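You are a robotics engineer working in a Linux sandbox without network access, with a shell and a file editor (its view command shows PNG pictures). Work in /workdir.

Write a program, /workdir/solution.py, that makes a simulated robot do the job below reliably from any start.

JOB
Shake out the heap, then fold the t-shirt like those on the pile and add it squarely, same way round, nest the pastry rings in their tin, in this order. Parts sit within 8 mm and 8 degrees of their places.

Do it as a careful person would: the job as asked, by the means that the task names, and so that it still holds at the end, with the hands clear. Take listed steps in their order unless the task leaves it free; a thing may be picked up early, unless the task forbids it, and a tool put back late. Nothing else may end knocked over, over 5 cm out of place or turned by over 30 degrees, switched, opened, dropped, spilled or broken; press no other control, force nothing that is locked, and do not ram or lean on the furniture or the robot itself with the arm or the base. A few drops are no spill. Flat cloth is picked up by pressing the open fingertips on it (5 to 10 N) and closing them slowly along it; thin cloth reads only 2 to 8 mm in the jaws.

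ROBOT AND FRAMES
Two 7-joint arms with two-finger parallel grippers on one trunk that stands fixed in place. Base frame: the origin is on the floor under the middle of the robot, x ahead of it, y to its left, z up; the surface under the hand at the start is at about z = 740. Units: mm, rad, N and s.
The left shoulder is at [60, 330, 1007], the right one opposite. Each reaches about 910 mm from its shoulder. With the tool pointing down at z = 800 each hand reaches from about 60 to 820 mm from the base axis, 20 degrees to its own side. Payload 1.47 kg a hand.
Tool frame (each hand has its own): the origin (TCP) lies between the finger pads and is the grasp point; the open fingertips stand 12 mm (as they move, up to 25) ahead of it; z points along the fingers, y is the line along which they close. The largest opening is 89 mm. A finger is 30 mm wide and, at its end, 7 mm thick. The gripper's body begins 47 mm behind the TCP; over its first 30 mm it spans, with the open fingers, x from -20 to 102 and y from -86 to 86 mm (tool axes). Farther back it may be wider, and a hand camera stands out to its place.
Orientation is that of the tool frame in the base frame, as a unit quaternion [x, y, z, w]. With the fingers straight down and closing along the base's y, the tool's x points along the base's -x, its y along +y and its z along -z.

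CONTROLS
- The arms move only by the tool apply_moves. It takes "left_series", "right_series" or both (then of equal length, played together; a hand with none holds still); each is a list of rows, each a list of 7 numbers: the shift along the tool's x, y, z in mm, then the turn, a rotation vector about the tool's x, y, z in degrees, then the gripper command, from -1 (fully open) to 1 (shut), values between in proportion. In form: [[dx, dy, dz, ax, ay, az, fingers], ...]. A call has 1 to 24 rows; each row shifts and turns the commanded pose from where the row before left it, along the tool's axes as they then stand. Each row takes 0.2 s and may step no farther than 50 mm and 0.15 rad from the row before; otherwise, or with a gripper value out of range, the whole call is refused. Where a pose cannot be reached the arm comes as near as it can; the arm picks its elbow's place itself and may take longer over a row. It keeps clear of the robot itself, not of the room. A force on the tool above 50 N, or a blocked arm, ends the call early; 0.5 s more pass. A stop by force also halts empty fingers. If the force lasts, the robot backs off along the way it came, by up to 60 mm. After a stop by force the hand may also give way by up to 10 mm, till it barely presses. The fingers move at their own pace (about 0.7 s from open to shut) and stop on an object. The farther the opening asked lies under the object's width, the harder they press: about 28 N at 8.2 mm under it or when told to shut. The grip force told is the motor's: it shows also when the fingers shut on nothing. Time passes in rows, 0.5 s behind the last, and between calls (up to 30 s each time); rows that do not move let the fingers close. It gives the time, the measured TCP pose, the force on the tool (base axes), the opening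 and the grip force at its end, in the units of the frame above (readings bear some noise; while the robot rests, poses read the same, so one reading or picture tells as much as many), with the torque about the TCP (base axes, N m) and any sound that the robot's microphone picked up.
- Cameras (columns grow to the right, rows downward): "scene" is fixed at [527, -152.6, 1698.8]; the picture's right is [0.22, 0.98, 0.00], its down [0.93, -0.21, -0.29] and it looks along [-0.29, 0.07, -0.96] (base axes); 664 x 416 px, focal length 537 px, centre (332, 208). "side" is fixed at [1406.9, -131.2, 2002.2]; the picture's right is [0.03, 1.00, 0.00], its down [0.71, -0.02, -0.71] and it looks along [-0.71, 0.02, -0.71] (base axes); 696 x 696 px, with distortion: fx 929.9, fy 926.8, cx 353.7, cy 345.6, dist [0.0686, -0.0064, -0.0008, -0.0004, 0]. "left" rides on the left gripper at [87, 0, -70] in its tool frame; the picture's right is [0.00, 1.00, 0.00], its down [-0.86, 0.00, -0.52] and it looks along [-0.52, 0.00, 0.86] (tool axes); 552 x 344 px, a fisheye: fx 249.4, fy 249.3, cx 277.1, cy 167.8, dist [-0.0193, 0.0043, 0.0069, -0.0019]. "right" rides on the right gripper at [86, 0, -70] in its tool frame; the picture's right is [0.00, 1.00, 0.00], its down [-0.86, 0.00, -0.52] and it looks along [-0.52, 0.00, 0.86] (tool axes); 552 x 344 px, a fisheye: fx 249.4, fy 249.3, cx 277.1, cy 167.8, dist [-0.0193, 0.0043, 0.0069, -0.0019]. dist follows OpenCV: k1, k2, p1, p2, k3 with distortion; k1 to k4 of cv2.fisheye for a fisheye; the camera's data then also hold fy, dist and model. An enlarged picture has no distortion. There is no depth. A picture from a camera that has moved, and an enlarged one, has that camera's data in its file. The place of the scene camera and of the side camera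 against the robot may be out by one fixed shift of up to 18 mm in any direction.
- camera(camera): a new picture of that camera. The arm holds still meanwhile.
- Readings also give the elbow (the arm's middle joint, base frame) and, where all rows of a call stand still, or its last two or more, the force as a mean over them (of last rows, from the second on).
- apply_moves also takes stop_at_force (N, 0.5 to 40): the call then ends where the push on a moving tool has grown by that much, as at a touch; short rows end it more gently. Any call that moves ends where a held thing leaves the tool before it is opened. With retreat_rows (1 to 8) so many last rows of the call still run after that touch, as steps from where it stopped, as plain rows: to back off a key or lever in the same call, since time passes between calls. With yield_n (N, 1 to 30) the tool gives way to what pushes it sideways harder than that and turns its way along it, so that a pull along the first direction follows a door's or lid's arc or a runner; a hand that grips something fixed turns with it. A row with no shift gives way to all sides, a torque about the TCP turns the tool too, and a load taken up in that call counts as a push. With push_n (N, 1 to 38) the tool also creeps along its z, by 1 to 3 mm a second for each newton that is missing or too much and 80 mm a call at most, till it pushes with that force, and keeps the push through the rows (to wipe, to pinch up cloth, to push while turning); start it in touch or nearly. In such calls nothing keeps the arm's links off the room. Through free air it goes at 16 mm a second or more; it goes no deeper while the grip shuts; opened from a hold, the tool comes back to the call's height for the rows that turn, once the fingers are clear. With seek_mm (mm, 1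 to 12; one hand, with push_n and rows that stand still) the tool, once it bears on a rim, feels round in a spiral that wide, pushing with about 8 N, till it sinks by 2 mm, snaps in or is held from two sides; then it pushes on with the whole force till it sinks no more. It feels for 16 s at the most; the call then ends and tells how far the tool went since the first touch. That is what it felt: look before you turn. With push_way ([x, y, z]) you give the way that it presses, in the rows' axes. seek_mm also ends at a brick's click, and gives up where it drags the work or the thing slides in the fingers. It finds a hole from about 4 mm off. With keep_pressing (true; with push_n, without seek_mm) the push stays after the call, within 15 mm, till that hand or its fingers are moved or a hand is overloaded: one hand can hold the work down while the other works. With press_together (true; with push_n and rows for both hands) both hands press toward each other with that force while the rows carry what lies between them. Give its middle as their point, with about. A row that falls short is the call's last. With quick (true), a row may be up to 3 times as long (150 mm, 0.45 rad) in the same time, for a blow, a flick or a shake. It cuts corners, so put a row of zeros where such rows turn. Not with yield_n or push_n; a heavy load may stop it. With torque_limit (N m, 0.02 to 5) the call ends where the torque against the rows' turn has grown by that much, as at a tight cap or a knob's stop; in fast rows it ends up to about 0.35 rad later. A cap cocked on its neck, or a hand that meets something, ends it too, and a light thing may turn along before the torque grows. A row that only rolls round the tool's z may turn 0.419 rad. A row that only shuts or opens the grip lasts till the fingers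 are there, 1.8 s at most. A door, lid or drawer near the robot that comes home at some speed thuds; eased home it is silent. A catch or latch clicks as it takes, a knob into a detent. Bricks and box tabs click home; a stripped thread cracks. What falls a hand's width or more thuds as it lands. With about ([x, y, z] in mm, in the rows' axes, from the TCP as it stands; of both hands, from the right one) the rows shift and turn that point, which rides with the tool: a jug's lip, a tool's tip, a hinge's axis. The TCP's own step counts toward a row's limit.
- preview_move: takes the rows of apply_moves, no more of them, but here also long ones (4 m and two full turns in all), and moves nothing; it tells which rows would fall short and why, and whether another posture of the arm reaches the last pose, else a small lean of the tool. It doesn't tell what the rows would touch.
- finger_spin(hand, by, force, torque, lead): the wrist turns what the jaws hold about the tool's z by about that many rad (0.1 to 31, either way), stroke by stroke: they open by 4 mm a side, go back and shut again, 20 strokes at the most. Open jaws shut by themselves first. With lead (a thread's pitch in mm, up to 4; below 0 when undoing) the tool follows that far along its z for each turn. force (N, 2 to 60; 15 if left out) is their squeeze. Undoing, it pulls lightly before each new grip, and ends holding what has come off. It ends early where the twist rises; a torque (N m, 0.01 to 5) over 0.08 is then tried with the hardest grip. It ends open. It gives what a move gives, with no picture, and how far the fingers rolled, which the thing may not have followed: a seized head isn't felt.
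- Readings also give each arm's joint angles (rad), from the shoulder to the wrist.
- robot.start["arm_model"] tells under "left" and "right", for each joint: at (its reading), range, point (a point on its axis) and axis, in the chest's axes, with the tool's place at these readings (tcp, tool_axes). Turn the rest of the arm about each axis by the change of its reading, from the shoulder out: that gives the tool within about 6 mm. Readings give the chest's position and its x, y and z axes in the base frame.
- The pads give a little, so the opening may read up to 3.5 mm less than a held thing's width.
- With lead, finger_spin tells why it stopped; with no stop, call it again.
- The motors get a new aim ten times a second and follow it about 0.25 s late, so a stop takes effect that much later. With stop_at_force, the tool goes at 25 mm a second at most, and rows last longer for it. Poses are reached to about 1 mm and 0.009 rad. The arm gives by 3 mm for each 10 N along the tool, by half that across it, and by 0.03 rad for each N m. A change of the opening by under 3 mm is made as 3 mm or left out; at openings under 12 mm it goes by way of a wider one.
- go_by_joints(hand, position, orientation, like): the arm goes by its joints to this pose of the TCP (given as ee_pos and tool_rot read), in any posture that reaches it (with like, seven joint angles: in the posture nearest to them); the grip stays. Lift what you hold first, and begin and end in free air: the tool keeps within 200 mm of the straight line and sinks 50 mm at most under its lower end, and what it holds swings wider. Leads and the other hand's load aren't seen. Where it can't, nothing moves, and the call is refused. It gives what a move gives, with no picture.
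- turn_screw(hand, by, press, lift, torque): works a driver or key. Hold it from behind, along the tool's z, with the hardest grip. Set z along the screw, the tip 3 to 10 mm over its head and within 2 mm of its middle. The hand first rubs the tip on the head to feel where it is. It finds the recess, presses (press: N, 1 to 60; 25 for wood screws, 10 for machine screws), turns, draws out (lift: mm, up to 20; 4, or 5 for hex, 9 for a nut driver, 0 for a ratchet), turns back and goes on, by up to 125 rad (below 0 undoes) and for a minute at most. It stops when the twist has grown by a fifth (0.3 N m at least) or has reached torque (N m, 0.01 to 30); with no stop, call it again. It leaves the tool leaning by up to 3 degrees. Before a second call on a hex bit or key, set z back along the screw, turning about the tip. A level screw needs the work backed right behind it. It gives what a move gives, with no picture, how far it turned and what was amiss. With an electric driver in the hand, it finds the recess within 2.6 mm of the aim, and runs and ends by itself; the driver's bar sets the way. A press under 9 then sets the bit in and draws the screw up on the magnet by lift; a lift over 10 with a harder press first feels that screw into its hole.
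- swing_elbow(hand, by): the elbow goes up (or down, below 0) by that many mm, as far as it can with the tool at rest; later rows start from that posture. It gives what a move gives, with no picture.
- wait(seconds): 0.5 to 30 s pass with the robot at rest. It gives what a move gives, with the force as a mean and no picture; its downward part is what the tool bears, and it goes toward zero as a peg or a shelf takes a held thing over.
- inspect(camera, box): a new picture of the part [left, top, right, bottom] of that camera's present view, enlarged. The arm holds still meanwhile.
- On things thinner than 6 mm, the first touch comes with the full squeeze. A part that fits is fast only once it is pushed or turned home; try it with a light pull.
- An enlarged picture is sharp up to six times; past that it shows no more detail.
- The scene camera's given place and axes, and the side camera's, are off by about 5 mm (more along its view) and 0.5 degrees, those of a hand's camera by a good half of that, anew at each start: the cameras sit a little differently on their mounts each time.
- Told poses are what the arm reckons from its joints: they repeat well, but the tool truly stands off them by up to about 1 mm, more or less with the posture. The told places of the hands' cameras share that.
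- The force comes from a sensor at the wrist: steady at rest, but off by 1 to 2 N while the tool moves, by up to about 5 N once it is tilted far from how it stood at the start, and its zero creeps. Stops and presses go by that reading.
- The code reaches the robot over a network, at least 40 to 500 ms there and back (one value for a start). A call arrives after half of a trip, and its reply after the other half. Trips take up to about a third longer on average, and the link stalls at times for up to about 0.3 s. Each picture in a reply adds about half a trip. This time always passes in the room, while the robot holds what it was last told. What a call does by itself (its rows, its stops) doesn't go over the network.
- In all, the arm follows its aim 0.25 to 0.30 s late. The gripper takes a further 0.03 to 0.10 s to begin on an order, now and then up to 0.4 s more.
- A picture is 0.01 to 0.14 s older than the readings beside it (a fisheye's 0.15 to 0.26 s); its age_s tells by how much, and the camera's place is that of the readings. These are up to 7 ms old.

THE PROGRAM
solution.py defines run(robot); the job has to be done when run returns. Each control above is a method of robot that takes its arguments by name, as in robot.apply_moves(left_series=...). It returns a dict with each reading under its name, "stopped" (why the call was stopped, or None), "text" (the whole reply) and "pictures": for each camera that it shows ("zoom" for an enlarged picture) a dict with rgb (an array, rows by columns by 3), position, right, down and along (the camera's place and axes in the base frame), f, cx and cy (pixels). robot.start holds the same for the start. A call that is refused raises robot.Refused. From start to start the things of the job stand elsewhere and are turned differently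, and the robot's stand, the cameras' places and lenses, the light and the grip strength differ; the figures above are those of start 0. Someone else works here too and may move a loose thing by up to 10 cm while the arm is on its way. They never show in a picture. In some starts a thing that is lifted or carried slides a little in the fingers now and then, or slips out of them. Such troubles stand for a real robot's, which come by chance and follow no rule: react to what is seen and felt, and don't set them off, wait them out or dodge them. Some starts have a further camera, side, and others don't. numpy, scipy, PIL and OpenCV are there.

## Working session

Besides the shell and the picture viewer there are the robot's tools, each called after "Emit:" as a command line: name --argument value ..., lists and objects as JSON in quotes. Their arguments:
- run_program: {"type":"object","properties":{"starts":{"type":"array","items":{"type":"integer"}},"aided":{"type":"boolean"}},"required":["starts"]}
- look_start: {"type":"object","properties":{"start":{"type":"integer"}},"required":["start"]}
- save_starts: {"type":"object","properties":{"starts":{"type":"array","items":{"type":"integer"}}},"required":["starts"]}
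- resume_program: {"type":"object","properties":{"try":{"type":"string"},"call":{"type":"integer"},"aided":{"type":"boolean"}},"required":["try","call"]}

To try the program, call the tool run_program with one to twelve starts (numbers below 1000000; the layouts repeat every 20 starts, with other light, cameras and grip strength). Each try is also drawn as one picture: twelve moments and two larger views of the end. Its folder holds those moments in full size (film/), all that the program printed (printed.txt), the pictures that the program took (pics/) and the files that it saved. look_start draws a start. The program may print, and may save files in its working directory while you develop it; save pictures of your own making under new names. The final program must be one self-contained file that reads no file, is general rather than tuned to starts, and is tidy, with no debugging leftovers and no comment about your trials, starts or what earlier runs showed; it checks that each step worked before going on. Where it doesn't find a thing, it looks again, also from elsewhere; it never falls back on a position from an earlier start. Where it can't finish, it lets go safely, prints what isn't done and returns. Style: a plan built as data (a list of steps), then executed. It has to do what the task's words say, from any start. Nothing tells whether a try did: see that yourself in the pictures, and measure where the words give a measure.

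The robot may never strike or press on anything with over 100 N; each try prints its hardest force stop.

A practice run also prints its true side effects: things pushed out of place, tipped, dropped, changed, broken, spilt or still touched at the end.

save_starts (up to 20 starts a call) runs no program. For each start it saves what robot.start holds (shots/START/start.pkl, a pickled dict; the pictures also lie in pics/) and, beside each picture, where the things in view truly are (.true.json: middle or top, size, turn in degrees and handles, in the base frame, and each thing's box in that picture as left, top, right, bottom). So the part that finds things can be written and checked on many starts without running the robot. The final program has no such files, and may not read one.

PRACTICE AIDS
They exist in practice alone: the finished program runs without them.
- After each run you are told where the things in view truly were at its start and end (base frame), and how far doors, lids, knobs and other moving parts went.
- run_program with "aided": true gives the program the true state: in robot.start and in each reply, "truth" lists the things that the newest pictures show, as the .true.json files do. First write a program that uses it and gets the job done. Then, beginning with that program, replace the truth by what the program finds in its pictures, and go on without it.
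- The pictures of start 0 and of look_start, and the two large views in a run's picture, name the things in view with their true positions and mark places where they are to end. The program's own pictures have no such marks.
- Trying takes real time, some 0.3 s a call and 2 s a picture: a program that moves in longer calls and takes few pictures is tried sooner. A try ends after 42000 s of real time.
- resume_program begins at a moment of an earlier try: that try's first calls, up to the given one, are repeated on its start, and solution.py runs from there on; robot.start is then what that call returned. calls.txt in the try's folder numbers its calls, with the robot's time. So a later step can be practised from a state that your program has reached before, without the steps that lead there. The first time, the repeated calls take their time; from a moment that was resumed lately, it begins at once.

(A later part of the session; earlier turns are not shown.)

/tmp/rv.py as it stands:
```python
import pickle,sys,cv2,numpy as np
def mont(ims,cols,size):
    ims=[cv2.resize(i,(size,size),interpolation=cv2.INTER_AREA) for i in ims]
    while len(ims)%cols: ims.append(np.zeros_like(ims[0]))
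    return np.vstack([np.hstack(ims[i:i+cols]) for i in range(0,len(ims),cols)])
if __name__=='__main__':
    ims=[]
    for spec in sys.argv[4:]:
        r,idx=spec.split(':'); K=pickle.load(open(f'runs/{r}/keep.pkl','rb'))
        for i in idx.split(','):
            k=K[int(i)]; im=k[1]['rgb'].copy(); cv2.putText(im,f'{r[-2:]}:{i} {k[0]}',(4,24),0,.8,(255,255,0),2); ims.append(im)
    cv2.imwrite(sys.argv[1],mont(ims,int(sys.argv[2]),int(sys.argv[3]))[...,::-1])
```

```bash
cd /workdir; cat src/b_vision.py src/z_plan.py
```

```text
class TopView:
    """A picture redrawn as seen from straight above, on the plane at height z."""
    CELL = 2.
    ORIGIN = np.array([130., -760.])
    SHAPE = (390, 520)

    def __init__(self, picture, z):
        self.z, self.eye = z, np.asarray(picture['position'], float)
        self.xy = self.ORIGIN + self.CELL * np.stack(np.indices(self.SHAPE), -1)
        pixels = project(picture, np.dstack([self.xy, np.full(self.SHAPE, z)])).astype(np.float32)
        smooth = cv2.GaussianBlur(picture['rgb'].astype(np.float32), (0, 0), 1.)
        self.rgb = cv2.remap(smooth, pixels[..., 0], pixels[..., 1], cv2.INTER_LINEAR) + 8
        red, green, blue = np.moveaxis(self.rgb, -1, 0)
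        self.pink = ndimage.binary_opening((red + blue > 2.37 * green) & (red > blue) & (blue > .95 * green))

    def hidden_by(self, corners, top):
        """The cells covered by a block that stands on the table."""
        seen = [self.eye[:2] + (corners - self.eye[:2]) * (self.eye[2] - self.z) / (self.eye[2] - z) for z in (TABLE, top)]
        cells = np.round((np.vstack(seen) - self.ORIGIN) / self.CELL).astype(np.int32)[:, ::-1]
        return cv2.fillConvexPoly(np.zeros(self.SHAPE, np.uint8), cv2.convexHull(cells), 1) > 0

    def patches(self, hidden=False):
        """The patches of cloth, the largest first."""
        pink = self.pink & ~np.asarray(hidden)
        labels, count = ndimage.label(ndimage.binary_fill_holes(ndimage.binary_closing(pink, iterations=2)))
        found = [labels == k for k in range(1, count + 1)]
        return [Patch(mask, self.xy[mask], self.xy[ndimage.binary_erosion(mask, iterations=3) & ~pink])
                for mask in sorted(found, key=np.sum, reverse=True) if mask.sum() * self.CELL ** 2 > 6000]


class Frame(namedtuple('Frame', 'origin heading')):
    """Axes on the table: `ahead` toward the collar, `left` across."""

    @property
    def ahead(self):
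        return unit(self.heading)

    @property
    def left(self):
        return unit(self.heading + 90)

    def local(self, points):
        return (points - self.origin) @ np.array([self.ahead, self.left]).T

    def world(self, ahead, left):
        return self.origin + ahead * self.ahead + left * self.left

    def corners(self, size):
        return np.array([self.world(a * size[0] / 2, b * size[1] / 2) for a in (1, -1) for b in (1, -1)])


class Patch(namedtuple('Patch', 'mask points printed')):
    """The cells of a piece of cloth, and those among them that show its print."""

    @property
    def area(self):
        return len(self.points) * TopView.CELL ** 2

    @property
    def face_up(self):
        return len(self.printed) * TopView.CELL ** 2 > 1200

    def box(self):
        """The tightest rectangle: its frame, headed away from the print, and its length and width."""
        middle, size, angle = cv2.minAreaRect(self.points.astype(np.float32))
        if size[0] < size[1]:
            size, angle = size[::-1], angle + 90
        collar = np.array(middle) - self.printed.mean(0) if self.face_up else unit(0)
        return Frame(np.array(middle), wrap(wrap(angle, bearing(collar), 180))), np.array(size) + TopView.CELL

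    def inward(self, tip):
        """The way from a point of the outline into the cloth."""
        way = self.points[np.linalg.norm(self.points - tip, axis=1) < 50].mean(0) - tip
        return way / length(way)

    def corner(self, near, toward):
        """The cloth's corner that is nearest to a place and points toward a bearing."""
        distance = np.linalg.norm(self.points - near, axis=1)
        close = self.points[distance < distance.min() + 30]
        return close[np.argmax(close @ unit(toward))]

    def ends(self, frame, left, width=10.):
        """Where the cloth begins and ends along a line that runs ahead in a frame."""
        local = frame.local(self.points)
        off = abs(local[:, 1] - left)
        along = local[off < off.min() + width, 0]
        return along.min(), along.max()

    def flank(self, frame, side, stations):
        """How far the cloth reaches out to one side of a frame, at each station along it."""
        local = frame.local(self.points)
        return np.array([np.max(side * local[abs(local[:, 0] - s) < 3, 1], initial=-500.) for s in stations])


def signed_distance(mask, cell):
    """How far each cell lies outside the mask; below zero within it."""
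    return cell * np.where(mask, .5 - ndimage.distance_transform_edt(mask), ndimage.distance_transform_edt(~mask) - .5)


class Outline:
    """The outline of a spread t-shirt, laid over a patch of cloth as well as it goes. Its frame stands on the hem."""

    def __init__(self, patch):
        self.distance = signed_distance(patch.mask, TopView.CELL)
        rough = self.search(patch.mask)
        samples = np.vstack([self.samples(part, side) for part in SHIRT_PARTS for side in (1, -1)])
        best = least_squares(lambda x: self.misses(Frame(x[:2], x[2]), samples), [*rough.origin, rough.heading],
                             loss='arctan', f_scale=6, x_scale=[1, 1, .25]).x
        self.frame = Frame(best[:2], wrap(best[2]))

    @staticmethod
    def search(mask):
        cell, radius, middle = 2 * TopView.CELL, 75, NECK_CORNER[0] / 2
        polygon = np.vstack([HALF_SHIRT, HALF_SHIRT[-2:0:-1] * [1, -1]]) - [middle, 0]
        shape = cv2.fillPoly(np.zeros((2 * radius + 1,) * 2, np.uint8), [np.int32(polygon[:, ::-1] / cell + radius + .5)], 1) > 0
        distance = signed_distance(shape, cell)
        weights = np.float32(.35 * shape - np.sign(distance) * np.clip(1.5 - abs(distance) / 12, 0, 1))
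        cloth = np.pad(cv2.resize(np.float32(mask), None, fx=.5, fy=.5, interpolation=cv2.INTER_AREA), radius)

        def match(heading):
            turned = cv2.warpAffine(weights, cv2.getRotationMatrix2D((radius, radius), heading, 1), weights.shape)
            return *cv2.minMaxLoc(cv2.matchTemplate(cloth, turned, cv2.TM_CCORR))[1::2], heading
        _, place, heading = max(map(match, np.arange(-180., 180., 3.)))
        return Frame(TopView.ORIGIN + cell * np.array(place[::-1]) - middle * unit(heading), heading)

    @staticmethod
    def samples(part, side):
        first, last = SHIRT_PARTS[part]
        edges = zip(HALF_SHIRT[first:last], HALF_SHIRT[first + 1:last + 1])
        return np.vstack([np.linspace(a, b, int(length(b - a) / 7), endpoint=False) for a, b in edges]) * [1, side]

    def misses(self, frame, samples):
        cells = (frame.origin + samples @ np.array([frame.ahead, frame.left]) - TopView.ORIGIN) / TopView.CELL
        return ndimage.map_coordinates(self.distance, cells.T, order=1, mode='nearest')

    def shows(self, part, *sides):
        """Whether the cloth follows this part of the outline on the given sides (1 left, -1 right)."""
        return all(np.mean(abs(self.misses(self.frame, self.samples(part, side))) < 12) > .68 for side in sides)

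    def heads(self, heading):
        return abs(wrap(self.frame.heading - heading)) < 26

    def place(self, point, side):
        return self.frame.world(point[0], side * point[1])


def straight_line(stations, values):
    """Slope and offset of the line through most of the values."""
    first, second = np.triu_indices(len(stations), 3)
    slope = np.median((values[second] - values[first]) / (stations[second] - stations[first]))
    return slope, np.median(values - slope * stations)


def execute(job, plan):
    """Runs the steps in turn, going back where one of them did not work. Returns what is left undone."""
    actions, index, setbacks = [step.action for step in plan], 0, 0
    while index < len(plan):
        step = plan[index]
        try:
            step.action(job)
            index += 1
        except (Redo, Stopped) as trouble:
            print(f'{step.name}: {trouble}')
            setbacks += 1
            back = trouble.step if isinstance(trouble, Redo) else step.fallback
            if back is None or setbacks > MOST_SETBACKS:
                break
            index = actions.index(back)
    return [step.name for step in plan[index:]]


Step = namedtuple('Step', 'name action fallback')


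def build_plan():
    return [Step('find the pile', survey, None),
            Step('shake the heap', shake_heap, take_a_corner),
            Step('take a corner', take_a_corner, take_a_corner),
            Step('take the far corner', take_the_far_corner, take_a_corner),
            Step('spread the t-shirt', spread_till_the_hem_shows, take_a_corner),
            Step('lay it flat', lay_flat, take_a_corner),
            Step('fold its first side', fold_first_side, take_a_corner),
            Step('fold its second side', fold_second_side, take_a_corner),
            Step('fold it in half', fold_in_half, take_a_corner),
            Step('add it to the pile', add_to_pile, take_a_corner)]


def run(robot):
    undone = execute(Job(robot), build_plan())
    print('Not done: ' + ', '.join(undone) if undone else 'Done.')
```

```bash
cd /workdir; cat src/c_shirt.py
```

```text
class Redo(Exception):
    """A step did not work; the plan goes on from the step that is named."""

    def __init__(self, step, why):
        super().__init__(why)
        self.step = step


class Stopped(Exception):
    """A move or a grip did not come off."""


Grip = namedtuple('Grip', 'xy spin inward tip', defaults=[(0., 0.)])


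def shaking(places, way):
    return [{**{hand: to(place + k * np.array(way, float)) for hand, place in places.items()}, 'step': 140}
            for k in (1, -1, 1, -1, 0)]


class Job:
    """The robot and what it has seen so far."""

    def __init__(self, robot):
        self.arms = Arms(robot)
        self.pile = self.pile_size = self.cloth = self.shirt = self.folded = self.dropped_at = None
        self.span, self.face_up = 0., False

    def go(self, *legs, **options):
        """Moves, and says so if the hands did not get there."""
        if not self.arms.move(*legs, **options):
            raise Stopped(self.arms.read['stopped'] or 'a pose is out of reach')

    def picture_from(self, hand, goal, first=()):
        self.arms.move(*first, {hand: goal}, step=FAST)
        if self.arms.askew(hand) or length(self.arms.place(hand) - goal[:3]) > 18:
            self.arms.take_posture(hand, goal)
        return self.arms.call('inspect', camera=hand, box=[147, 3, 407, 263])['pictures']['zoom']

    def look_at_cloth(self, hand=RIGHT, first=(), over=(450, -350), height=560, z=TABLE + 4):
        for xy, height in ((over, height), ((380, -280), 600), ((500, -400), 600)):
            view = TopView(self.picture_from(hand, viewpoint(xy, height, 0. if hand == RIGHT else -55.), first), z)
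            found = view.patches(view.hidden_by(self.pile.corners(self.pile_size + 22), PILE_TOP))
            if found:
                self.cloth = found[0]
                return self.cloth
            first = ()
        raise Redo(None, 'the t-shirt is not to be seen')

    def let_go_and_look(self, hands, **where):
        """Opens the hands, takes them away and looks at the cloth."""
        away = {LEFT: PARKED[LEFT], RIGHT: to([450, -420, 1000])}
        return self.look_at_cloth(first=self.letting_go(hands) + [{hand: away[hand] for hand in hands}], **where)

    def look_at_pile(self, over, height, first=()):
        """Finds the pile: the patch that shows its print and fills its rectangle."""
        for shift in ((0, 0), (60, -60), (-60, 60)):
            xy = np.add(over, shift)
            view = TopView(self.picture_from(LEFT, viewpoint(xy, height, outward(LEFT, xy)), first), PILE_TOP - 10)
            for patch in view.patches():
                frame, size = patch.box()
                if patch.face_up and patch.area > .83 * size.prod() and abs(size - FOLDED).max() < 32:
                    self.pile, self.pile_size = frame, size
                    return
            first = ()
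        raise Redo(None, 'the pile is not to be seen')

    def clear_of_pile(self, margin):
        """The y that leaves this margin to the right of the pile."""
        return self.pile.corners(self.pile_size)[:, 1].min() - margin

    def holds(self, *hands):
        return all(.7 < self.arms.opening(hand) < 26 and self.arms.pose[hand][6] < 1 for hand in hands)

    def check_hold(self, *hands):
        if not self.holds(*hands):
            raise Stopped('the cloth slipped out')

    def tip(self, hand):
        return self.arms.place(hand) + TIP * self.arms.frame(hand).apply(UP)

    def tips_apart(self):
        return length(self.tip(LEFT) - self.tip(RIGHT))

    def pinch(self, grips, gap, hover):
        """Presses the open fingertips on the cloth and closes them along it."""
        arms, over, down = self.arms, {}, {}
        for hand, (xy, spin, _, tip) in grips.items():
            needed = lean_needed(hand, at(xy, TABLE + TIP))
            lean = np.clip(1.1 * needed / (unit(spin) @ unit(outward(hand, xy))), -40, 40) if needed else 0.
            height = max(hover, 22. * (xy[1] < AREA_Y[0] + 25)) + 15 * abs(np.sin(np.radians(lean)))
            over[hand] = fingertips(at(xy, TABLE + height + 45), spin, lean * unit(spin) + tip, gap)
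            down[hand] = fingertips(at(xy, TABLE + height), spin, lean * unit(spin) + tip)
        self.go(over, {**down, 'step': 35}, step=FAST)
        start = {hand: arms.pose[hand][:3].copy() for hand in grips}
        wait = 6 + int(max(start[hand][2] - TABLE - TIP - 8 for hand in grips) / 3.2)
        legs = [{**{hand: to() for hand in grips}, 'rows': int(np.clip(wait, 6, 10))}]
        for n, narrower in enumerate([*np.arange(gap - 5, 11, -5.), 0, 0, 0]):
            legs.append({hand: to(start[hand] + at(unit(grip.spin), 0) * 1.4 * (1 - n % 2), gap=narrower)
                         for hand, grip in grips.items()})
        arms.move(*legs, push_n=8)

    def pick_up(self, grips, gap, hover=8.):
        """Pinches until each hand has cloth; a hand that missed tries again farther in."""
        for attempt in range(3):
            self.pinch(grips, gap + 6 * attempt, hover)
            grips = {hand: grip._replace(xy=grip.xy + 6 * grip.inward) for hand, grip in grips.items() if not self.holds(hand)}
            if not grips:
                return
            self.go({hand: to(self.arms.place(hand) + 30 * UP, gap=gap) for hand in grips})
        raise Stopped('the fingers closed on nothing')

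    def free_points(self, hand):
        """The cloth that this hand can pinch without touching anything else."""
        points = self.cloth.points
        free = ((points[:, 0] > AREA_X[0]) & (points[:, 0] < AREA_X[1]) & (points[:, 1] > AREA_Y[0] - 15)
                & (points[:, 1] < AREA_Y[1]) & (np.linalg.norm(points - SHOULDER[hand][:2], axis=1) < 825)
                & (np.linalg.norm(points - SHOULDER[hand][:2], axis=1) > 215))
        if not free.any():
            raise Stopped('the cloth lies out of reach')
        return points[free]

    def farthest(self, hand, origin):
        points = self.free_points(hand)
        return points[np.argmax(np.linalg.norm(points - origin, axis=1))]

    def pick_corner(self, hand, corner):
        points = self.free_points(hand)
        corner = points[np.argmin(np.linalg.norm(points - corner, axis=1))]
        inward, out = self.cloth.inward(corner), outward(hand, corner)
        spin = out if lean_needed(hand, at(corner, TABLE + TIP)) else wrap(bearing(inward), out, 180)
        self.pick_up({hand: Grip(corner + 22 * inward, spin, inward)}, 38, 12)

    def letting_go(self, hands, gap=32):
        """The legs that open these hands and draw them back."""
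        pose = self.arms.pose
        return [{**{hand: to(pose[hand][:3] + UP * 1.5, gap=gap) for hand in hands}, 'rows': 3},
                {**{hand: to(pose[hand][:3] - 70 * self.arms.frame(hand).apply(UP)) for hand in hands}, 'step': 35}]

    def hang_and_lay(self, span, spins, hang, ends, start_y, widen=0.):
        """Lifts the shirt in both hands, shakes it, and lays it toward the robot till the hands are at `ends`.

        `hang` is how far it hangs under them; `widen` is added to their span if the cloth is still slack."""
        def abreast(x, z):
            return {hand: np.array([x, start_y + SIDE[hand] * span / 2, z]) for hand in HANDS}
        start_x, start_z = ends[LEFT][0] + hang + 32, TABLE + TIP + hang - 4
        top = abreast(520, max(start_z + 50, 1220))
        now = {hand: self.arms.place(hand) for hand in HANDS}
        lifted = max(900., *(p[2] for p in now.values()))
        middle, was = at(sum(now.values()) / 2, 0), now[LEFT] - now[RIGHT]
        half_turned = at(unit((90 + wrap(bearing(was), 90)) / 2), 0) * min(span, length(was)) / 2
        self.go({hand: to(at(now[hand], lifted)) for hand in HANDS},
                {hand: to((middle + at(sum(top.values()) / 2, 0)) / 2 + SIDE[hand] * half_turned + 1060 * UP) for hand in HANDS},
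                {hand: to(top[hand], spin, (0, 0)) for hand, spin in zip(HANDS, spins)}, *shaking(top, (45, 0, 0)),
                {**{hand: to(p) for hand, p in abreast(start_x, start_z).items()}, 'step': 60}, step=BRISK)
        self.check_hold(*HANDS)
        if self.arms.read['right_wrist_force'][1] - self.arms.read['left_wrist_force'][1] < 1.6:
            span = min(WIDEST_SPAN, span + widen)
        self.go({LEFT: to(ends[LEFT]), RIGHT: to([ends[RIGHT][0], ends[LEFT][1] - span + 3, ends[RIGHT][1]])})
        self.check_hold(*HANDS)


def survey(job):
    job.arms.take_posture(RIGHT, viewpoint((450, -350), 560, 0.))
    job.arms.take_posture(LEFT, viewpoint((560, 0), 520, outward(LEFT, (560, 0))))
    job.look_at_pile((560, 0), 520)


def shake_heap(job):
    middle = job.look_at_cloth(first=[{LEFT: PARKED[LEFT]}], z=TABLE + 50).points.mean(0)
    for height in (93, 60, 35):
        job.go({RIGHT: to(at(middle, TABLE + 160), 0, (0, 0), FULL_GAP)}, {RIGHT: to(at(middle, TABLE + height)), 'step': 35},
               {RIGHT: to(gap=0)}, {RIGHT: to(), 'rows': 3}, step=FAST)
        if job.holds(RIGHT):
            break
    top, job.dropped_at = np.array([400, -250, 1150.]), np.array([440., -470.])
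    job.go({RIGHT: to(at(middle, 980))}, {RIGHT: to(top)}, *shaking({RIGHT: top}, (0, 0, 50)),
           {RIGHT: to([340, -200, 1080]), 'step': 45}, {RIGHT: to(at(job.dropped_at, 775)), 'step': 48}, step=BRISK)


def take_a_corner(job):
    """The part that trails farthest behind a dragged shirt is one of its corners."""
    if any(job.holds(hand) for hand in HANDS) and job.dropped_at is None:
        return
    cloth = job.look_at_cloth(first=job.letting_go(HANDS, 50) + [{LEFT: PARKED[LEFT]}])
    corner = job.farthest(RIGHT, cloth.points.mean(0) if job.dropped_at is None else job.dropped_at)
    job.dropped_at = None
    hand = LEFT if length(corner - SHOULDER[LEFT][:2]) < 825 else RIGHT
    job.go({OTHER[hand]: PARKED[OTHER[hand]]}, step=FAST)
    job.pick_corner(hand, corner)


def take_the_far_corner(job):
    holder = LEFT if job.holds(LEFT) else RIGHT
    free = OTHER[holder]
    top, start, end = {LEFT: ([480, -290, 1320.], [545, -355, 1265], [250, -150, 930]),
                       RIGHT: ([480, -330, 1320.], [560, -215, 1265], [260, -500, 900])}[holder]
    if length(job.arms.place(free) - PARKED[free][:3]) > 30:
        job.go(*job.letting_go([free]), {free: PARKED[free]}, step=FAST)
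    place = job.arms.place(holder)
    job.go({holder: to(at(place, max(place[2], 900)))}, {holder: to(top, PARKED[holder][3], (0, 0))},
           *shaking({holder: np.array(top)}, (0, 0, 45)), {holder: to(start), 'step': 40}, {holder: to(end), 'step': 48}, step=BRISK)
    job.look_at_cloth(free, over=(490, -390) if free == RIGHT else (440, -240))
    job.pick_corner(free, job.farthest(free, end[:2]))
    job.span = min(WIDEST_SPAN, job.tips_apart() + 35)


def next_corner(job, held):
    """The corner that the right hand takes next: a neighbour of the one in the left hand."""
    shirt = job.shirt
    if shirt.heads(-90) and all(shirt.shows(part, 1) for part in ('hem', 'side', 'sleeve')):
        return job.cloth.corner(shirt.place(HEM_CORNER, 1), shirt.frame.heading + 135)
    if shirt.shows('shoulder', 1, -1):
        side = max((1, -1), key=lambda side: min(length(shirt.place(SLEEVE_TIP, side) - xy) for xy in held))
        return job.cloth.corner(shirt.place(SLEEVE_TIP, side), shirt.frame.heading + 70 * side)
    points = job.free_points(RIGHT)
    return points[np.argmax(points @ unit(bearing(held[0] - held[1]) - 90))]


def spread_till_the_hem_shows(job):
    """Lays the shirt out from both hands, the right one taking a new corner each time, till its hem lies open."""
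    for _ in range(3):
        job.hang_and_lay(job.span, (-55, 0), 355, {LEFT: (252, -150, 778), RIGHT: (262, 778)}, min(-330, -165 - job.span / 2), 22)
        held = [job.tip(hand)[:2] for hand in HANDS]
        cloth = job.let_go_and_look([RIGHT])
        job.shirt = shirt = Outline(cloth)
        if (shirt.shows('hem', 1, -1) and (shirt.shows('side', 1) or shirt.shows('side', -1))
                and (shirt.heads(180) and cloth.area > 70e3 or shirt.heads(0) and cloth.area > 100e3)):
            job.go(*job.letting_go([LEFT]), {LEFT: to([330, -90, 900])}, step=FAST)
            return
        job.pick_corner(RIGHT, next_corner(job, held))
        job.span = min(WIDEST_SPAN, job.tips_apart() + 28)
    job.go(*job.letting_go([LEFT]), {LEFT: PARKED[LEFT]}, step=FAST)
    raise Stopped('the hem does not show')


def lay_flat(job):
    """Takes the hem by its corners and lays the shirt out, collar ahead."""
    frame = job.shirt.frame
    corners = [job.cloth.corner(job.shirt.place(HEM_CORNER, side), frame.heading + 135 * side) for side in (1, -1)]
    left, right = sorted(corners, key=lambda xy: -xy[1])
    across, grips = (left - right) / length(left - right), {}
    turn = wrap(90 - bearing(across))
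    for hand, corner in zip(HANDS, (left, right)):
        spin = wrap(frame.heading + 90, outward(hand, corner) - 45 - turn / 2, 180)
        grips[hand] = Grip(corner + 11 * frame.ahead - 19 * SIDE[hand] * across, spin, frame.ahead)
    job.pick_up(grips, 32)
    span = job.tips_apart() + 16
    job.hang_and_lay(span, [wrap(90, grips[hand].spin + turn, 180) for hand in HANDS], 425,
                     {LEFT: (262, span / 2 - 328, 770), RIGHT: (262, 770)}, min(-335, job.clear_of_pile(170)), 10)
    cloth = job.let_go_and_look(HANDS)
    job.shirt, job.face_up = Outline(cloth), cloth.face_up
    if not (job.shirt.heads(0) and cloth.area > 105e3):
        raise Stopped('the t-shirt does not lie flat')


def flip_by_fold_line(job):
    """Lifts the shirt along the line of its left fold and lays it over, across the table, that side folded on top."""
    cloth, frame = job.cloth, job.shirt.frame
    local = frame.local(cloth.points)
    local = local[(local[:, 1] > -10) & (local[:, 1] < 110)]
    at_hem = np.median(cloth.flank(frame, 1, np.arange(50, 130, 10))) - HEM_FLAP
    at_neck = np.clip(local[np.argmax(local @ [1, .25]), 1], 25, 70) + PAST_NECK
    ends = {LEFT: frame.world(cloth.ends(frame, at_hem)[0] + 21, at_hem),
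            RIGHT: frame.world(cloth.ends(frame, at_neck, 3)[1] - 26, at_neck)}
    heading = bearing(ends[RIGHT] - ends[LEFT])
    job.go({LEFT: to(at(ends[LEFT] + [0, 110], 850), heading, (0, 0)), RIGHT: to(at(ends[RIGHT], 900), heading, (0, 0))}, step=FAST)
    job.pick_up({hand: Grip(xy, heading, SIDE[hand] * frame.ahead) for hand, xy in ends.items()}, FOLD_GAP)
    span = job.tips_apart() + 8
    job.hang_and_lay(span, (-90, -90), 335, {LEFT: (252, -176, 772), RIGHT: (266, 772)}, min(-178, job.clear_of_pile(8)) - span / 2)
    cloth = job.let_go_and_look(HANDS, over=(420, -360), height=520)
    job.shirt, job.face_up = Outline(cloth), cloth.face_up or not job.face_up


def near_fold(job):
    """How far the folded edge lies from the shirt's middle, at the hem and at the shoulder."""
    stations = np.arange(40., 371., 10.)
    slope, offset = straight_line(stations, job.cloth.flank(job.shirt.frame, -1, stations))
    return offset + slope * np.array([20., 380.])


def fold_first_side(job):
    """Each flip turns the shirt over and smooths its free side; the one that leaves it face down is the fold."""
    for _ in range(5):
        flip_by_fold_line(job)
        shirt = job.shirt
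        if not (shirt.heads(-88) and job.cloth.area > 70e3):
            break
        smooth = all(shirt.shows(part, 1) for part in ('hem', 'side', 'shoulder'))
        if smooth and not job.face_up and all(abs(near_fold(job) - [HEM_HALF, STRIP_WIDTH / 2]) < [22, 17]):
            return
    raise Stopped('the first fold does not lie right')


def rolling_over(start, end, rise, top, leans, share):
    """Fingertips and lean at a share of the way along the arc that turns a flap over."""
    angle = np.pi * share
    xy = start + (end - start) * (1 - np.cos(angle)) / 2
    height = TABLE + 4 + top * share + rise * np.sin(angle)
    return at(xy, height), np.interp(share, (0, 1), leans) * unit(bearing(start - end))


def fold_second_side(job):
    """Turns the far side over, by its hem corner and its sleeve."""
    cloth, frame = job.cloth, job.shirt.frame
    at_shoulder = np.clip(STRIP_WIDTH - near_fold(job)[1], 86, 106)
    hem = frame.local(cloth.corner(job.shirt.place(HEM_CORNER, 1), frame.heading + 135))
    sleeve = frame.local(cloth.corner(job.shirt.place(SLEEVE_TIP, 1), frame.heading + 75))
    starts = {LEFT: hem + [20, -11], RIGHT: sleeve + [-6, -21]}
    job.go({LEFT: to(at(frame.world(*starts[LEFT]) + [-40, 60], 900), frame.heading, (0, 0))}, step=FAST)
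    job.pick_up({hand: Grip(frame.world(*p), frame.heading, -frame.left) for hand, p in starts.items()}, 32)
    legs = [{} for _ in range(9)]
    for hand, (along, out) in starts.items():
        line = np.interp(along, (20, 380), (HEM_HALF, at_shoulder))
        start, end = frame.world(along, out), frame.world(along, 2 * line - out + FOLD_BIAS)
        for n, leg in enumerate(legs, 1):
            tip, lean = rolling_over(start, end, FOLD_RISE * (out - line), 14, (0, 40 if hand == LEFT else 15), n / len(legs))
            leg[hand] = fingertips(tip, frame.heading, lean)
    job.go(*legs)
    job.check_hold(*HANDS)
    cloth = job.let_go_and_look(HANDS, over=frame.world(215, 0) + [40, 0], height=470, z=TABLE + 9)
    stations = np.arange(200., 371., 10.)
    left, right = (cloth.flank(frame, side, stations) for side in (1, -1))
    slope, offset = straight_line(stations, (left - right) / 2)
    job.folded = Frame(frame.world(0, offset), frame.heading + np.degrees(np.arctan(slope)))


def fold_in_half(job):
    """Turns the hem half over onto the chest."""
    cloth, frame = job.cloth, job.folded
    hem, collar = cloth.ends(frame, 0)[0], cloth.ends(frame, 0, 75)[1]
    left, right = (cloth.flank(frame, side, hem + np.arange(20, 61, 10)).mean() for side in (1, -1))
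    inset, gap, lean = HALF_GRIP
    start = frame.world(hem + inset, (left - right) / 2)
    end = frame.world(collar - (2 * FOLDED[0] - (collar - hem) + inset + gap / 2 + 14), 0)
    spin = frame.heading + 90
    job.pick_up({RIGHT: Grip(start, spin, frame.ahead, lean * frame.ahead)}, gap, 16)
    arc = [rolling_over(start, end, .33 * length(end - start), 22, (-lean, HALF_LEAN), n / 13) for n in range(1, 14)]
    job.go(*[{RIGHT: fingertips(tip, spin, lean)} for tip, lean in arc])
    job.check_hold(RIGHT)
    job.let_go_and_look([RIGHT], over=frame.world(collar - 115, 0) + [30, 0], height=430, z=TABLE + 14)


def add_to_pile(job):
    """Scoops the folded shirt up by its fold, lets it hang, and lays it on the pile from the collar on."""
    cloth, frame = job.cloth, job.folded
    job.look_at_pile(job.pile.origin, 420, first=[{RIGHT: PARKED[RIGHT]}])
    pile = job.pile
    fold, collar = cloth.ends(frame, 0, 30)[0], cloth.ends(frame, 0, 75)[1]
    left, right = (cloth.flank(frame, side, fold + np.arange(30, 171, 10)).mean() for side in (1, -1))
    edge, size = frame.world(fold, (left - right) / 2), collar - fold
    lean, gap, depth = SCOOP

    def under(ahead, z, gap):
        return scooping(edge + ahead * frame.ahead, z, gap, lean, frame.heading, frame.heading + 90)

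    def on_pile(ahead, z, gap, lean):
        return scooping(pile.world(ahead, 0), z, gap, lean, pile.heading, pile.heading - 90)
    job.go({LEFT: under(-60, 950, gap)}, {LEFT: under(-14, 800, gap)}, {LEFT: under(-14, TABLE + 8, gap), 'step': 30}, step=FAST)
    job.go({LEFT: under(-10, TABLE + 1, gap)}, {LEFT: under(depth, TABLE + 1, gap), 'rows': 3},
           {LEFT: under(depth + 2, TABLE + 2, 12), 'rows': 4}, {LEFT: to(gap=0), 'rows': 3})
    job.check_hold(LEFT)
    hang, end = size - BITE, BITE - size / 2
    job.go({LEFT: fingertips(at(edge + 50 * frame.ahead, 860), frame.heading + 90, 30 * frame.ahead)},
           {LEFT: fingertips(at(edge + 40 * frame.ahead, PILE_TOP + hang + 30), frame.heading + 90, 15 * frame.ahead)}, step=35)
    far = end + hang + OVERSHOOT - 12
    job.go({LEFT: on_pile(far, PILE_TOP + hang + 30, 0, 22)}, {LEFT: to(), 'rows': 2}, step=35)
    job.check_hold(LEFT)
    job.go({LEFT: on_pile(far, PILE_TOP + hang, 0, 22)}, {LEFT: on_pile(end, PILE_TOP + 4, 0, END_LEAN)}, step=28)
    job.check_hold(LEFT)
    job.go({LEFT: on_pile(end, PILE_TOP + 3, 34, END_LEAN), 'rows': 3}, {LEFT: on_pile(end - 50, PILE_TOP + 3, 34, END_LEAN)},
           {LEFT: on_pile(end - 65, 880, 34, END_LEAN)}, step=25)
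    job.picture_from(LEFT, viewpoint(pile.origin, 420, outward(LEFT, pile.origin)))
```

```bash
cd /workdir; cat devwrap.py wrap012.py rv.py; cat build.sh
```

```text
"""development only: runs sol.py with logging, kept pictures and snapshots"""
import sys, pickle, copy, numpy as np, cv2
import sol, devlog
from devlog import log
from sol import *
class Enough(Exception): pass
class Keeper(devlog.Spy):
    def __init__(s,robot,cap):
        super().__init__(robot); s.kept=[]; s.tag=''; s.cap=cap; s.watch=()
    def store(s,tag,pic,r):
        p={k:v for k,v in pic.items() if k!='rgb'}; p['jpg']=cv2.imencode('.jpg',pic['rgb'][...,::-1],[1,93])[1].tobytes()
        s.kept.append((tag,p,copy.deepcopy(s.truth),s.n,s.t)); log('   KEEP',len(s.kept)-1,tag)
        pickle.dump(s.kept,open('keep.pkl','wb'))
    def __getattr__(s,name):
        g=super().__getattr__(name)
        def f(**k):
            if s.t>s.cap: raise Enough()
            r=g(**k)
            if name=='inspect': s.store(s.tag,r['pictures']['zoom'],r)
            if name=='camera': s.store(s.tag,r['pictures'][k['camera']],r)
            if name=='apply_moves' and 'push_n' not in k and any(.7<r[h+'_opening']<20 and r[h+'_grasp_force']>5 for h in HANDS):
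                for c in s.watch:
                    if c=='side' and c not in s.start['pictures']: c='scene'
                    if c in HANDS: s.camera(camera=c)
                    elif c in s.start['pictures']:
                        p={a:np.array(b) for a,b in s.start['pictures'][c].items() if a in('position','right','down','along','f','cx','cy')}
                        mid=(np.array(r['left_ee_pos'])+r['right_ee_pos'])/2; mid[2]=(mid[2]+760)/2
                        u=project(p,mid); w=p['f']*260/length(mid-p['position']); h_,w_=s.start['pictures'][c]['rgb'].shape[:2]
                        u=np.clip(u,w+1,[w_-w-1,h_-w-1])
                        s.inspect(camera=c,box=[int(u[0]-w),int(u[1]-w),int(u[0]+w),int(u[1]+w)])
            return r
        return f
def drive(robot,settings={},cap=270,watch={},plan=None,before=None):
    for k,v in settings.items(): setattr(sol,k,v)
    log('settings',settings)
    spy=Keeper(robot,cap)
    init=Outline.__init__
    def logged(self,patch):
        init(self,patch); log('   FIT',self.frame.origin,self.frame.heading,'area',patch.area,'print',patch.face_up,{p:[int(self.shows(p,k)) for k in (1,-1)] for p in SHIRT_PARTS})
    Outline.__init__=logged
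    job=Job(spy); plan=plan or build_plan()
    if before: before(job)
    def wrapped(step):
        def act(job):
            spy.tag=step.action.__name__; spy.watch=watch.get(spy.tag,()); log('STEP',spy.tag,'call',spy.n,'t',spy.t)
            try: step.action(job)
            except Redo as e:
                e.step=table.get(e.step); raise
            finally: log('  folded',job.folded,'pile',job.pile,'span',job.span)
        return act
    table={s.action:wrapped(s) for s in plan}
    try: print('undone',len(execute(job,[Step(s.name,table[s.action],table.get(s.fallback)) for s in plan])))
    except Enough: print('cap in',spy.tag)
    return job
import sys; sys.path.insert(0,'/workdir')
import devwrap, devlog
V={21:dict(),22:dict(SCOOP=(35.,38.,28.),HALF_GRIP=(20.,50.,0.)),23:dict(SCOOP=(55.,52.,35.),HALF_GRIP=(8.,44.,10.)),24:dict(SCOOP=(35.,60.,20.),OVERSHOOT=30.),
   25:dict(SCOOP=(55.,52.,35.),HALF_GRIP=(20.,50.,0.),FOLD_RISE=.7),26:dict(SCOOP=(35.,38.,28.),HALF_GRIP=(8.,44.,10.),END_LEAN=35.),27:dict(SCOOP=(25.,64.,8.),FOLD_RISE=.7)}
def run(robot):
    devwrap.drive(robot,dict(MOST_SETBACKS=2,**V[devlog.start_number()]),cap=270,
                  watch=dict(fold_first_side=('side',),fold_second_side=('side',),fold_in_half=('right','side'),add_to_pile=('left','side')))
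"""rv.py out cols size run:idx,idx-idx,tag ... : montage of kept pictures"""
import pickle,sys,cv2,numpy as np
def load(r):
    K=pickle.load(open(f'/workdir/runs/{r}/keep.pkl','rb'))
    for k in K:
        if 'jpg' in k[1]: k[1]['rgb']=cv2.imdecode(np.frombuffer(k[1]['jpg'],np.uint8),1)[...,::-1].copy()
    return K
def mont(ims,cols,size):
    def fit(i):
        s=size/max(i.shape[:2]); i=cv2.resize(i,None,fx=s,fy=s,interpolation=cv2.INTER_AREA if s<1 else cv2.INTER_CUBIC); return i[:size,:size]
    ims=[fit(i) for i in ims]; rows=[]
    for n in range(0,len(ims),cols):
        part=ims[n:n+cols]; row=np.zeros((max(i.shape[0] for i in part),size*cols,3),np.uint8)
        for j,i in enumerate(part): row[:i.shape[0],j*size:j*size+i.shape[1]]=i
        rows.append(row)
    return np.vstack(rows)
def pick(K,idx):
    out=[]
    for i in idx.split(','):
        if i.lstrip('-').isdigit(): out.append(int(i)%len(K))
        elif i[0].isdigit(): a,b=i.split('-'); out+=range(int(a),min(int(b)+1,len(K)))
        else: out+=[n for n,k in enumerate(K) if k[0].startswith(i)]
    return out
if __name__=='__main__':
    ims=[]
    for spec in sys.argv[4:]:
        r,idx=spec.split(':'); K=load(r)
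        for i in pick(K,idx):
            k=K[i]; im=k[1]['rgb'].copy(); cv2.putText(im,f'{r.split("start")[1]}:{i} {k[0][:14]}',(4,24),0,.8,(255,255,0),2); ims.append(im)
    cv2.imwrite(sys.argv[1],mont(ims,int(sys.argv[2]),int(sys.argv[3]))[...,::-1])
#!/bin/bash
# joins src/*.py into sol.py (the self-contained program)
cd /workdir; cat src/[a-z]_*.py > sol.py; python3 -c "import sol"
```

```bash
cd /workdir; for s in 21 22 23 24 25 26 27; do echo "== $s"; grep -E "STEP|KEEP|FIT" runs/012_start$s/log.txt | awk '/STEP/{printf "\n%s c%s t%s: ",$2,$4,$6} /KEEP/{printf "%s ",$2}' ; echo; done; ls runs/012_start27
```

```text
== 21

survey c0 t0: 0 
shake_heap c4 t8.5: 1 
take_a_corner c8 t20.2: 2 
take_the_far_corner c13 t30.7: 3 
spread_till_the_hem_shows c19 t44.8: 4 5 
lay_flat c30 t74.7: 6 
fold_first_side c36 t94.2: 7 8 9 10 11 12 13 14 15 
fold_second_side c63 t155.3: 16 17 
fold_in_half c71 t170.6: 
take_a_corner c72 t173.9: 18 
take_the_far_corner c78 t195.4: 19 
spread_till_the_hem_shows c84 t211.4: 20 21 22 
take_a_corner c103 t270.3: 
take_the_far_corner c103 t270.3: 
== 22

survey c0 t0: 0 
shake_heap c4 t8.0: 1 
take_a_corner c8 t18.7: 2 
take_the_far_corner c13 t29.6: 3 
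spread_till_the_hem_shows c19 t45.0: 4 
lay_flat c24 t58.6: 5 
fold_first_side c30 t79.3: 6 7 8 9 10 11 
fold_second_side c48 t119.6: 12 13 
fold_in_half c56 t134.8: 
take_a_corner c57 t137.9: 
== 23

survey c0 t0: 0 
shake_heap c4 t8.4: 1 
take_a_corner c8 t19.4: 2 
take_the_far_corner c13 t31.9: 3 
spread_till_the_hem_shows c19 t47.5: 4 5 6 
take_a_corner c38 t104.4: 
take_the_far_corner c38 t104.4: 7 
spread_till_the_hem_shows c44 t119.6: 8 9 
lay_flat c55 t152.6: 10 
fold_first_side c61 t171.7: 11 12 13 14 15 16 17 18 19 
fold_second_side c88 t232.9: 20 21 
fold_in_half c96 t251.5: 
take_a_corner c97 t254.8: 22 
== 24

survey c0 t0: 0 
shake_heap c4 t8.4: 1 
take_a_corner c8 t19.2: 2 
take_the_far_corner c13 t30.9: 3 
spread_till_the_hem_shows c19 t46.6: 4 5 6 
take_a_corner c38 t101.2: 
take_the_far_corner c38 t101.2: 7 
spread_till_the_hem_shows c44 t115.2: 8 
take_a_corner c52 t141.1: 
take_the_far_corner c52 t141.1: 9 
spread_till_the_hem_shows c59 t159.1: 10 11 12 
== 25

survey c0 t0: 0 
shake_heap c4 t8.4: 1 
take_a_corner c8 t20.4: 2 
take_the_far_corner c13 t31.7: 3 
spread_till_the_hem_shows c19 t47.0: 4 5 
lay_flat c30 t79.7: 6 
fold_first_side c36 t97.7: 
== 26

survey c0 t0: 0 
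shake_heap c4 t8.9: 1 
take_a_corner c8 t23.9: 2 
take_the_far_corner c13 t36.5: 3 
spread_till_the_hem_shows c19 t52.1: 4 5 
lay_flat c30 t85.0: 6 
fold_first_side c36 t103.3: 7 8 9 10 11 12 13 14 15 
fold_second_side c63 t168.5: 16 17 
fold_in_half c71 t186.3: 
take_a_corner c72 t189.6: 18 
take_the_far_corner c78 t203.7: 19 
spread_till_the_hem_shows c84 t218.7: 20 21 22 
== 27

survey c0 t0: 0 
shake_heap c4 t8.3: 1 
take_a_corner c8 t20.0: 2 
take_the_far_corner c13 t31.0: 
take_a_corner c14 t34.4: 3 
take_the_far_corner c19 t45.6: 4 
spread_till_the_hem_shows c25 t59.8: 5 6 7 
take_a_corner c44 t117.4: 
take_the_far_corner c44 t117.4: 8 
spread_till_the_hem_shows c50 t133.4: 9 
lay_flat c55 t149.0: 10 
fold_first_side c61 t168.5: 11 12 13 
fold_second_side c70 t190.5: 14 15 
fold_in_half c77 t205.4: 16 17 18 
add_to_pile c84 t218.4: 19 20 21 22 23 24 25 26 27 28 
calls.txt
film
film.png
keep.pkl
log.txt
pics
printed.txt
solution.py
```

```bash
cd /workdir; python3 rv.py /tmp/a.png 7 270 012_start21:2-17 012_start22:2-13 012_start25:2-6; python3 rv.py /tmp/b.png 7 270 012_start23:2-21 012_start24:2-12; python3 rv.py /tmp/c.png 7 270 012_start26:2-22 012_start27:2-15
```

```text
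(no output)
```

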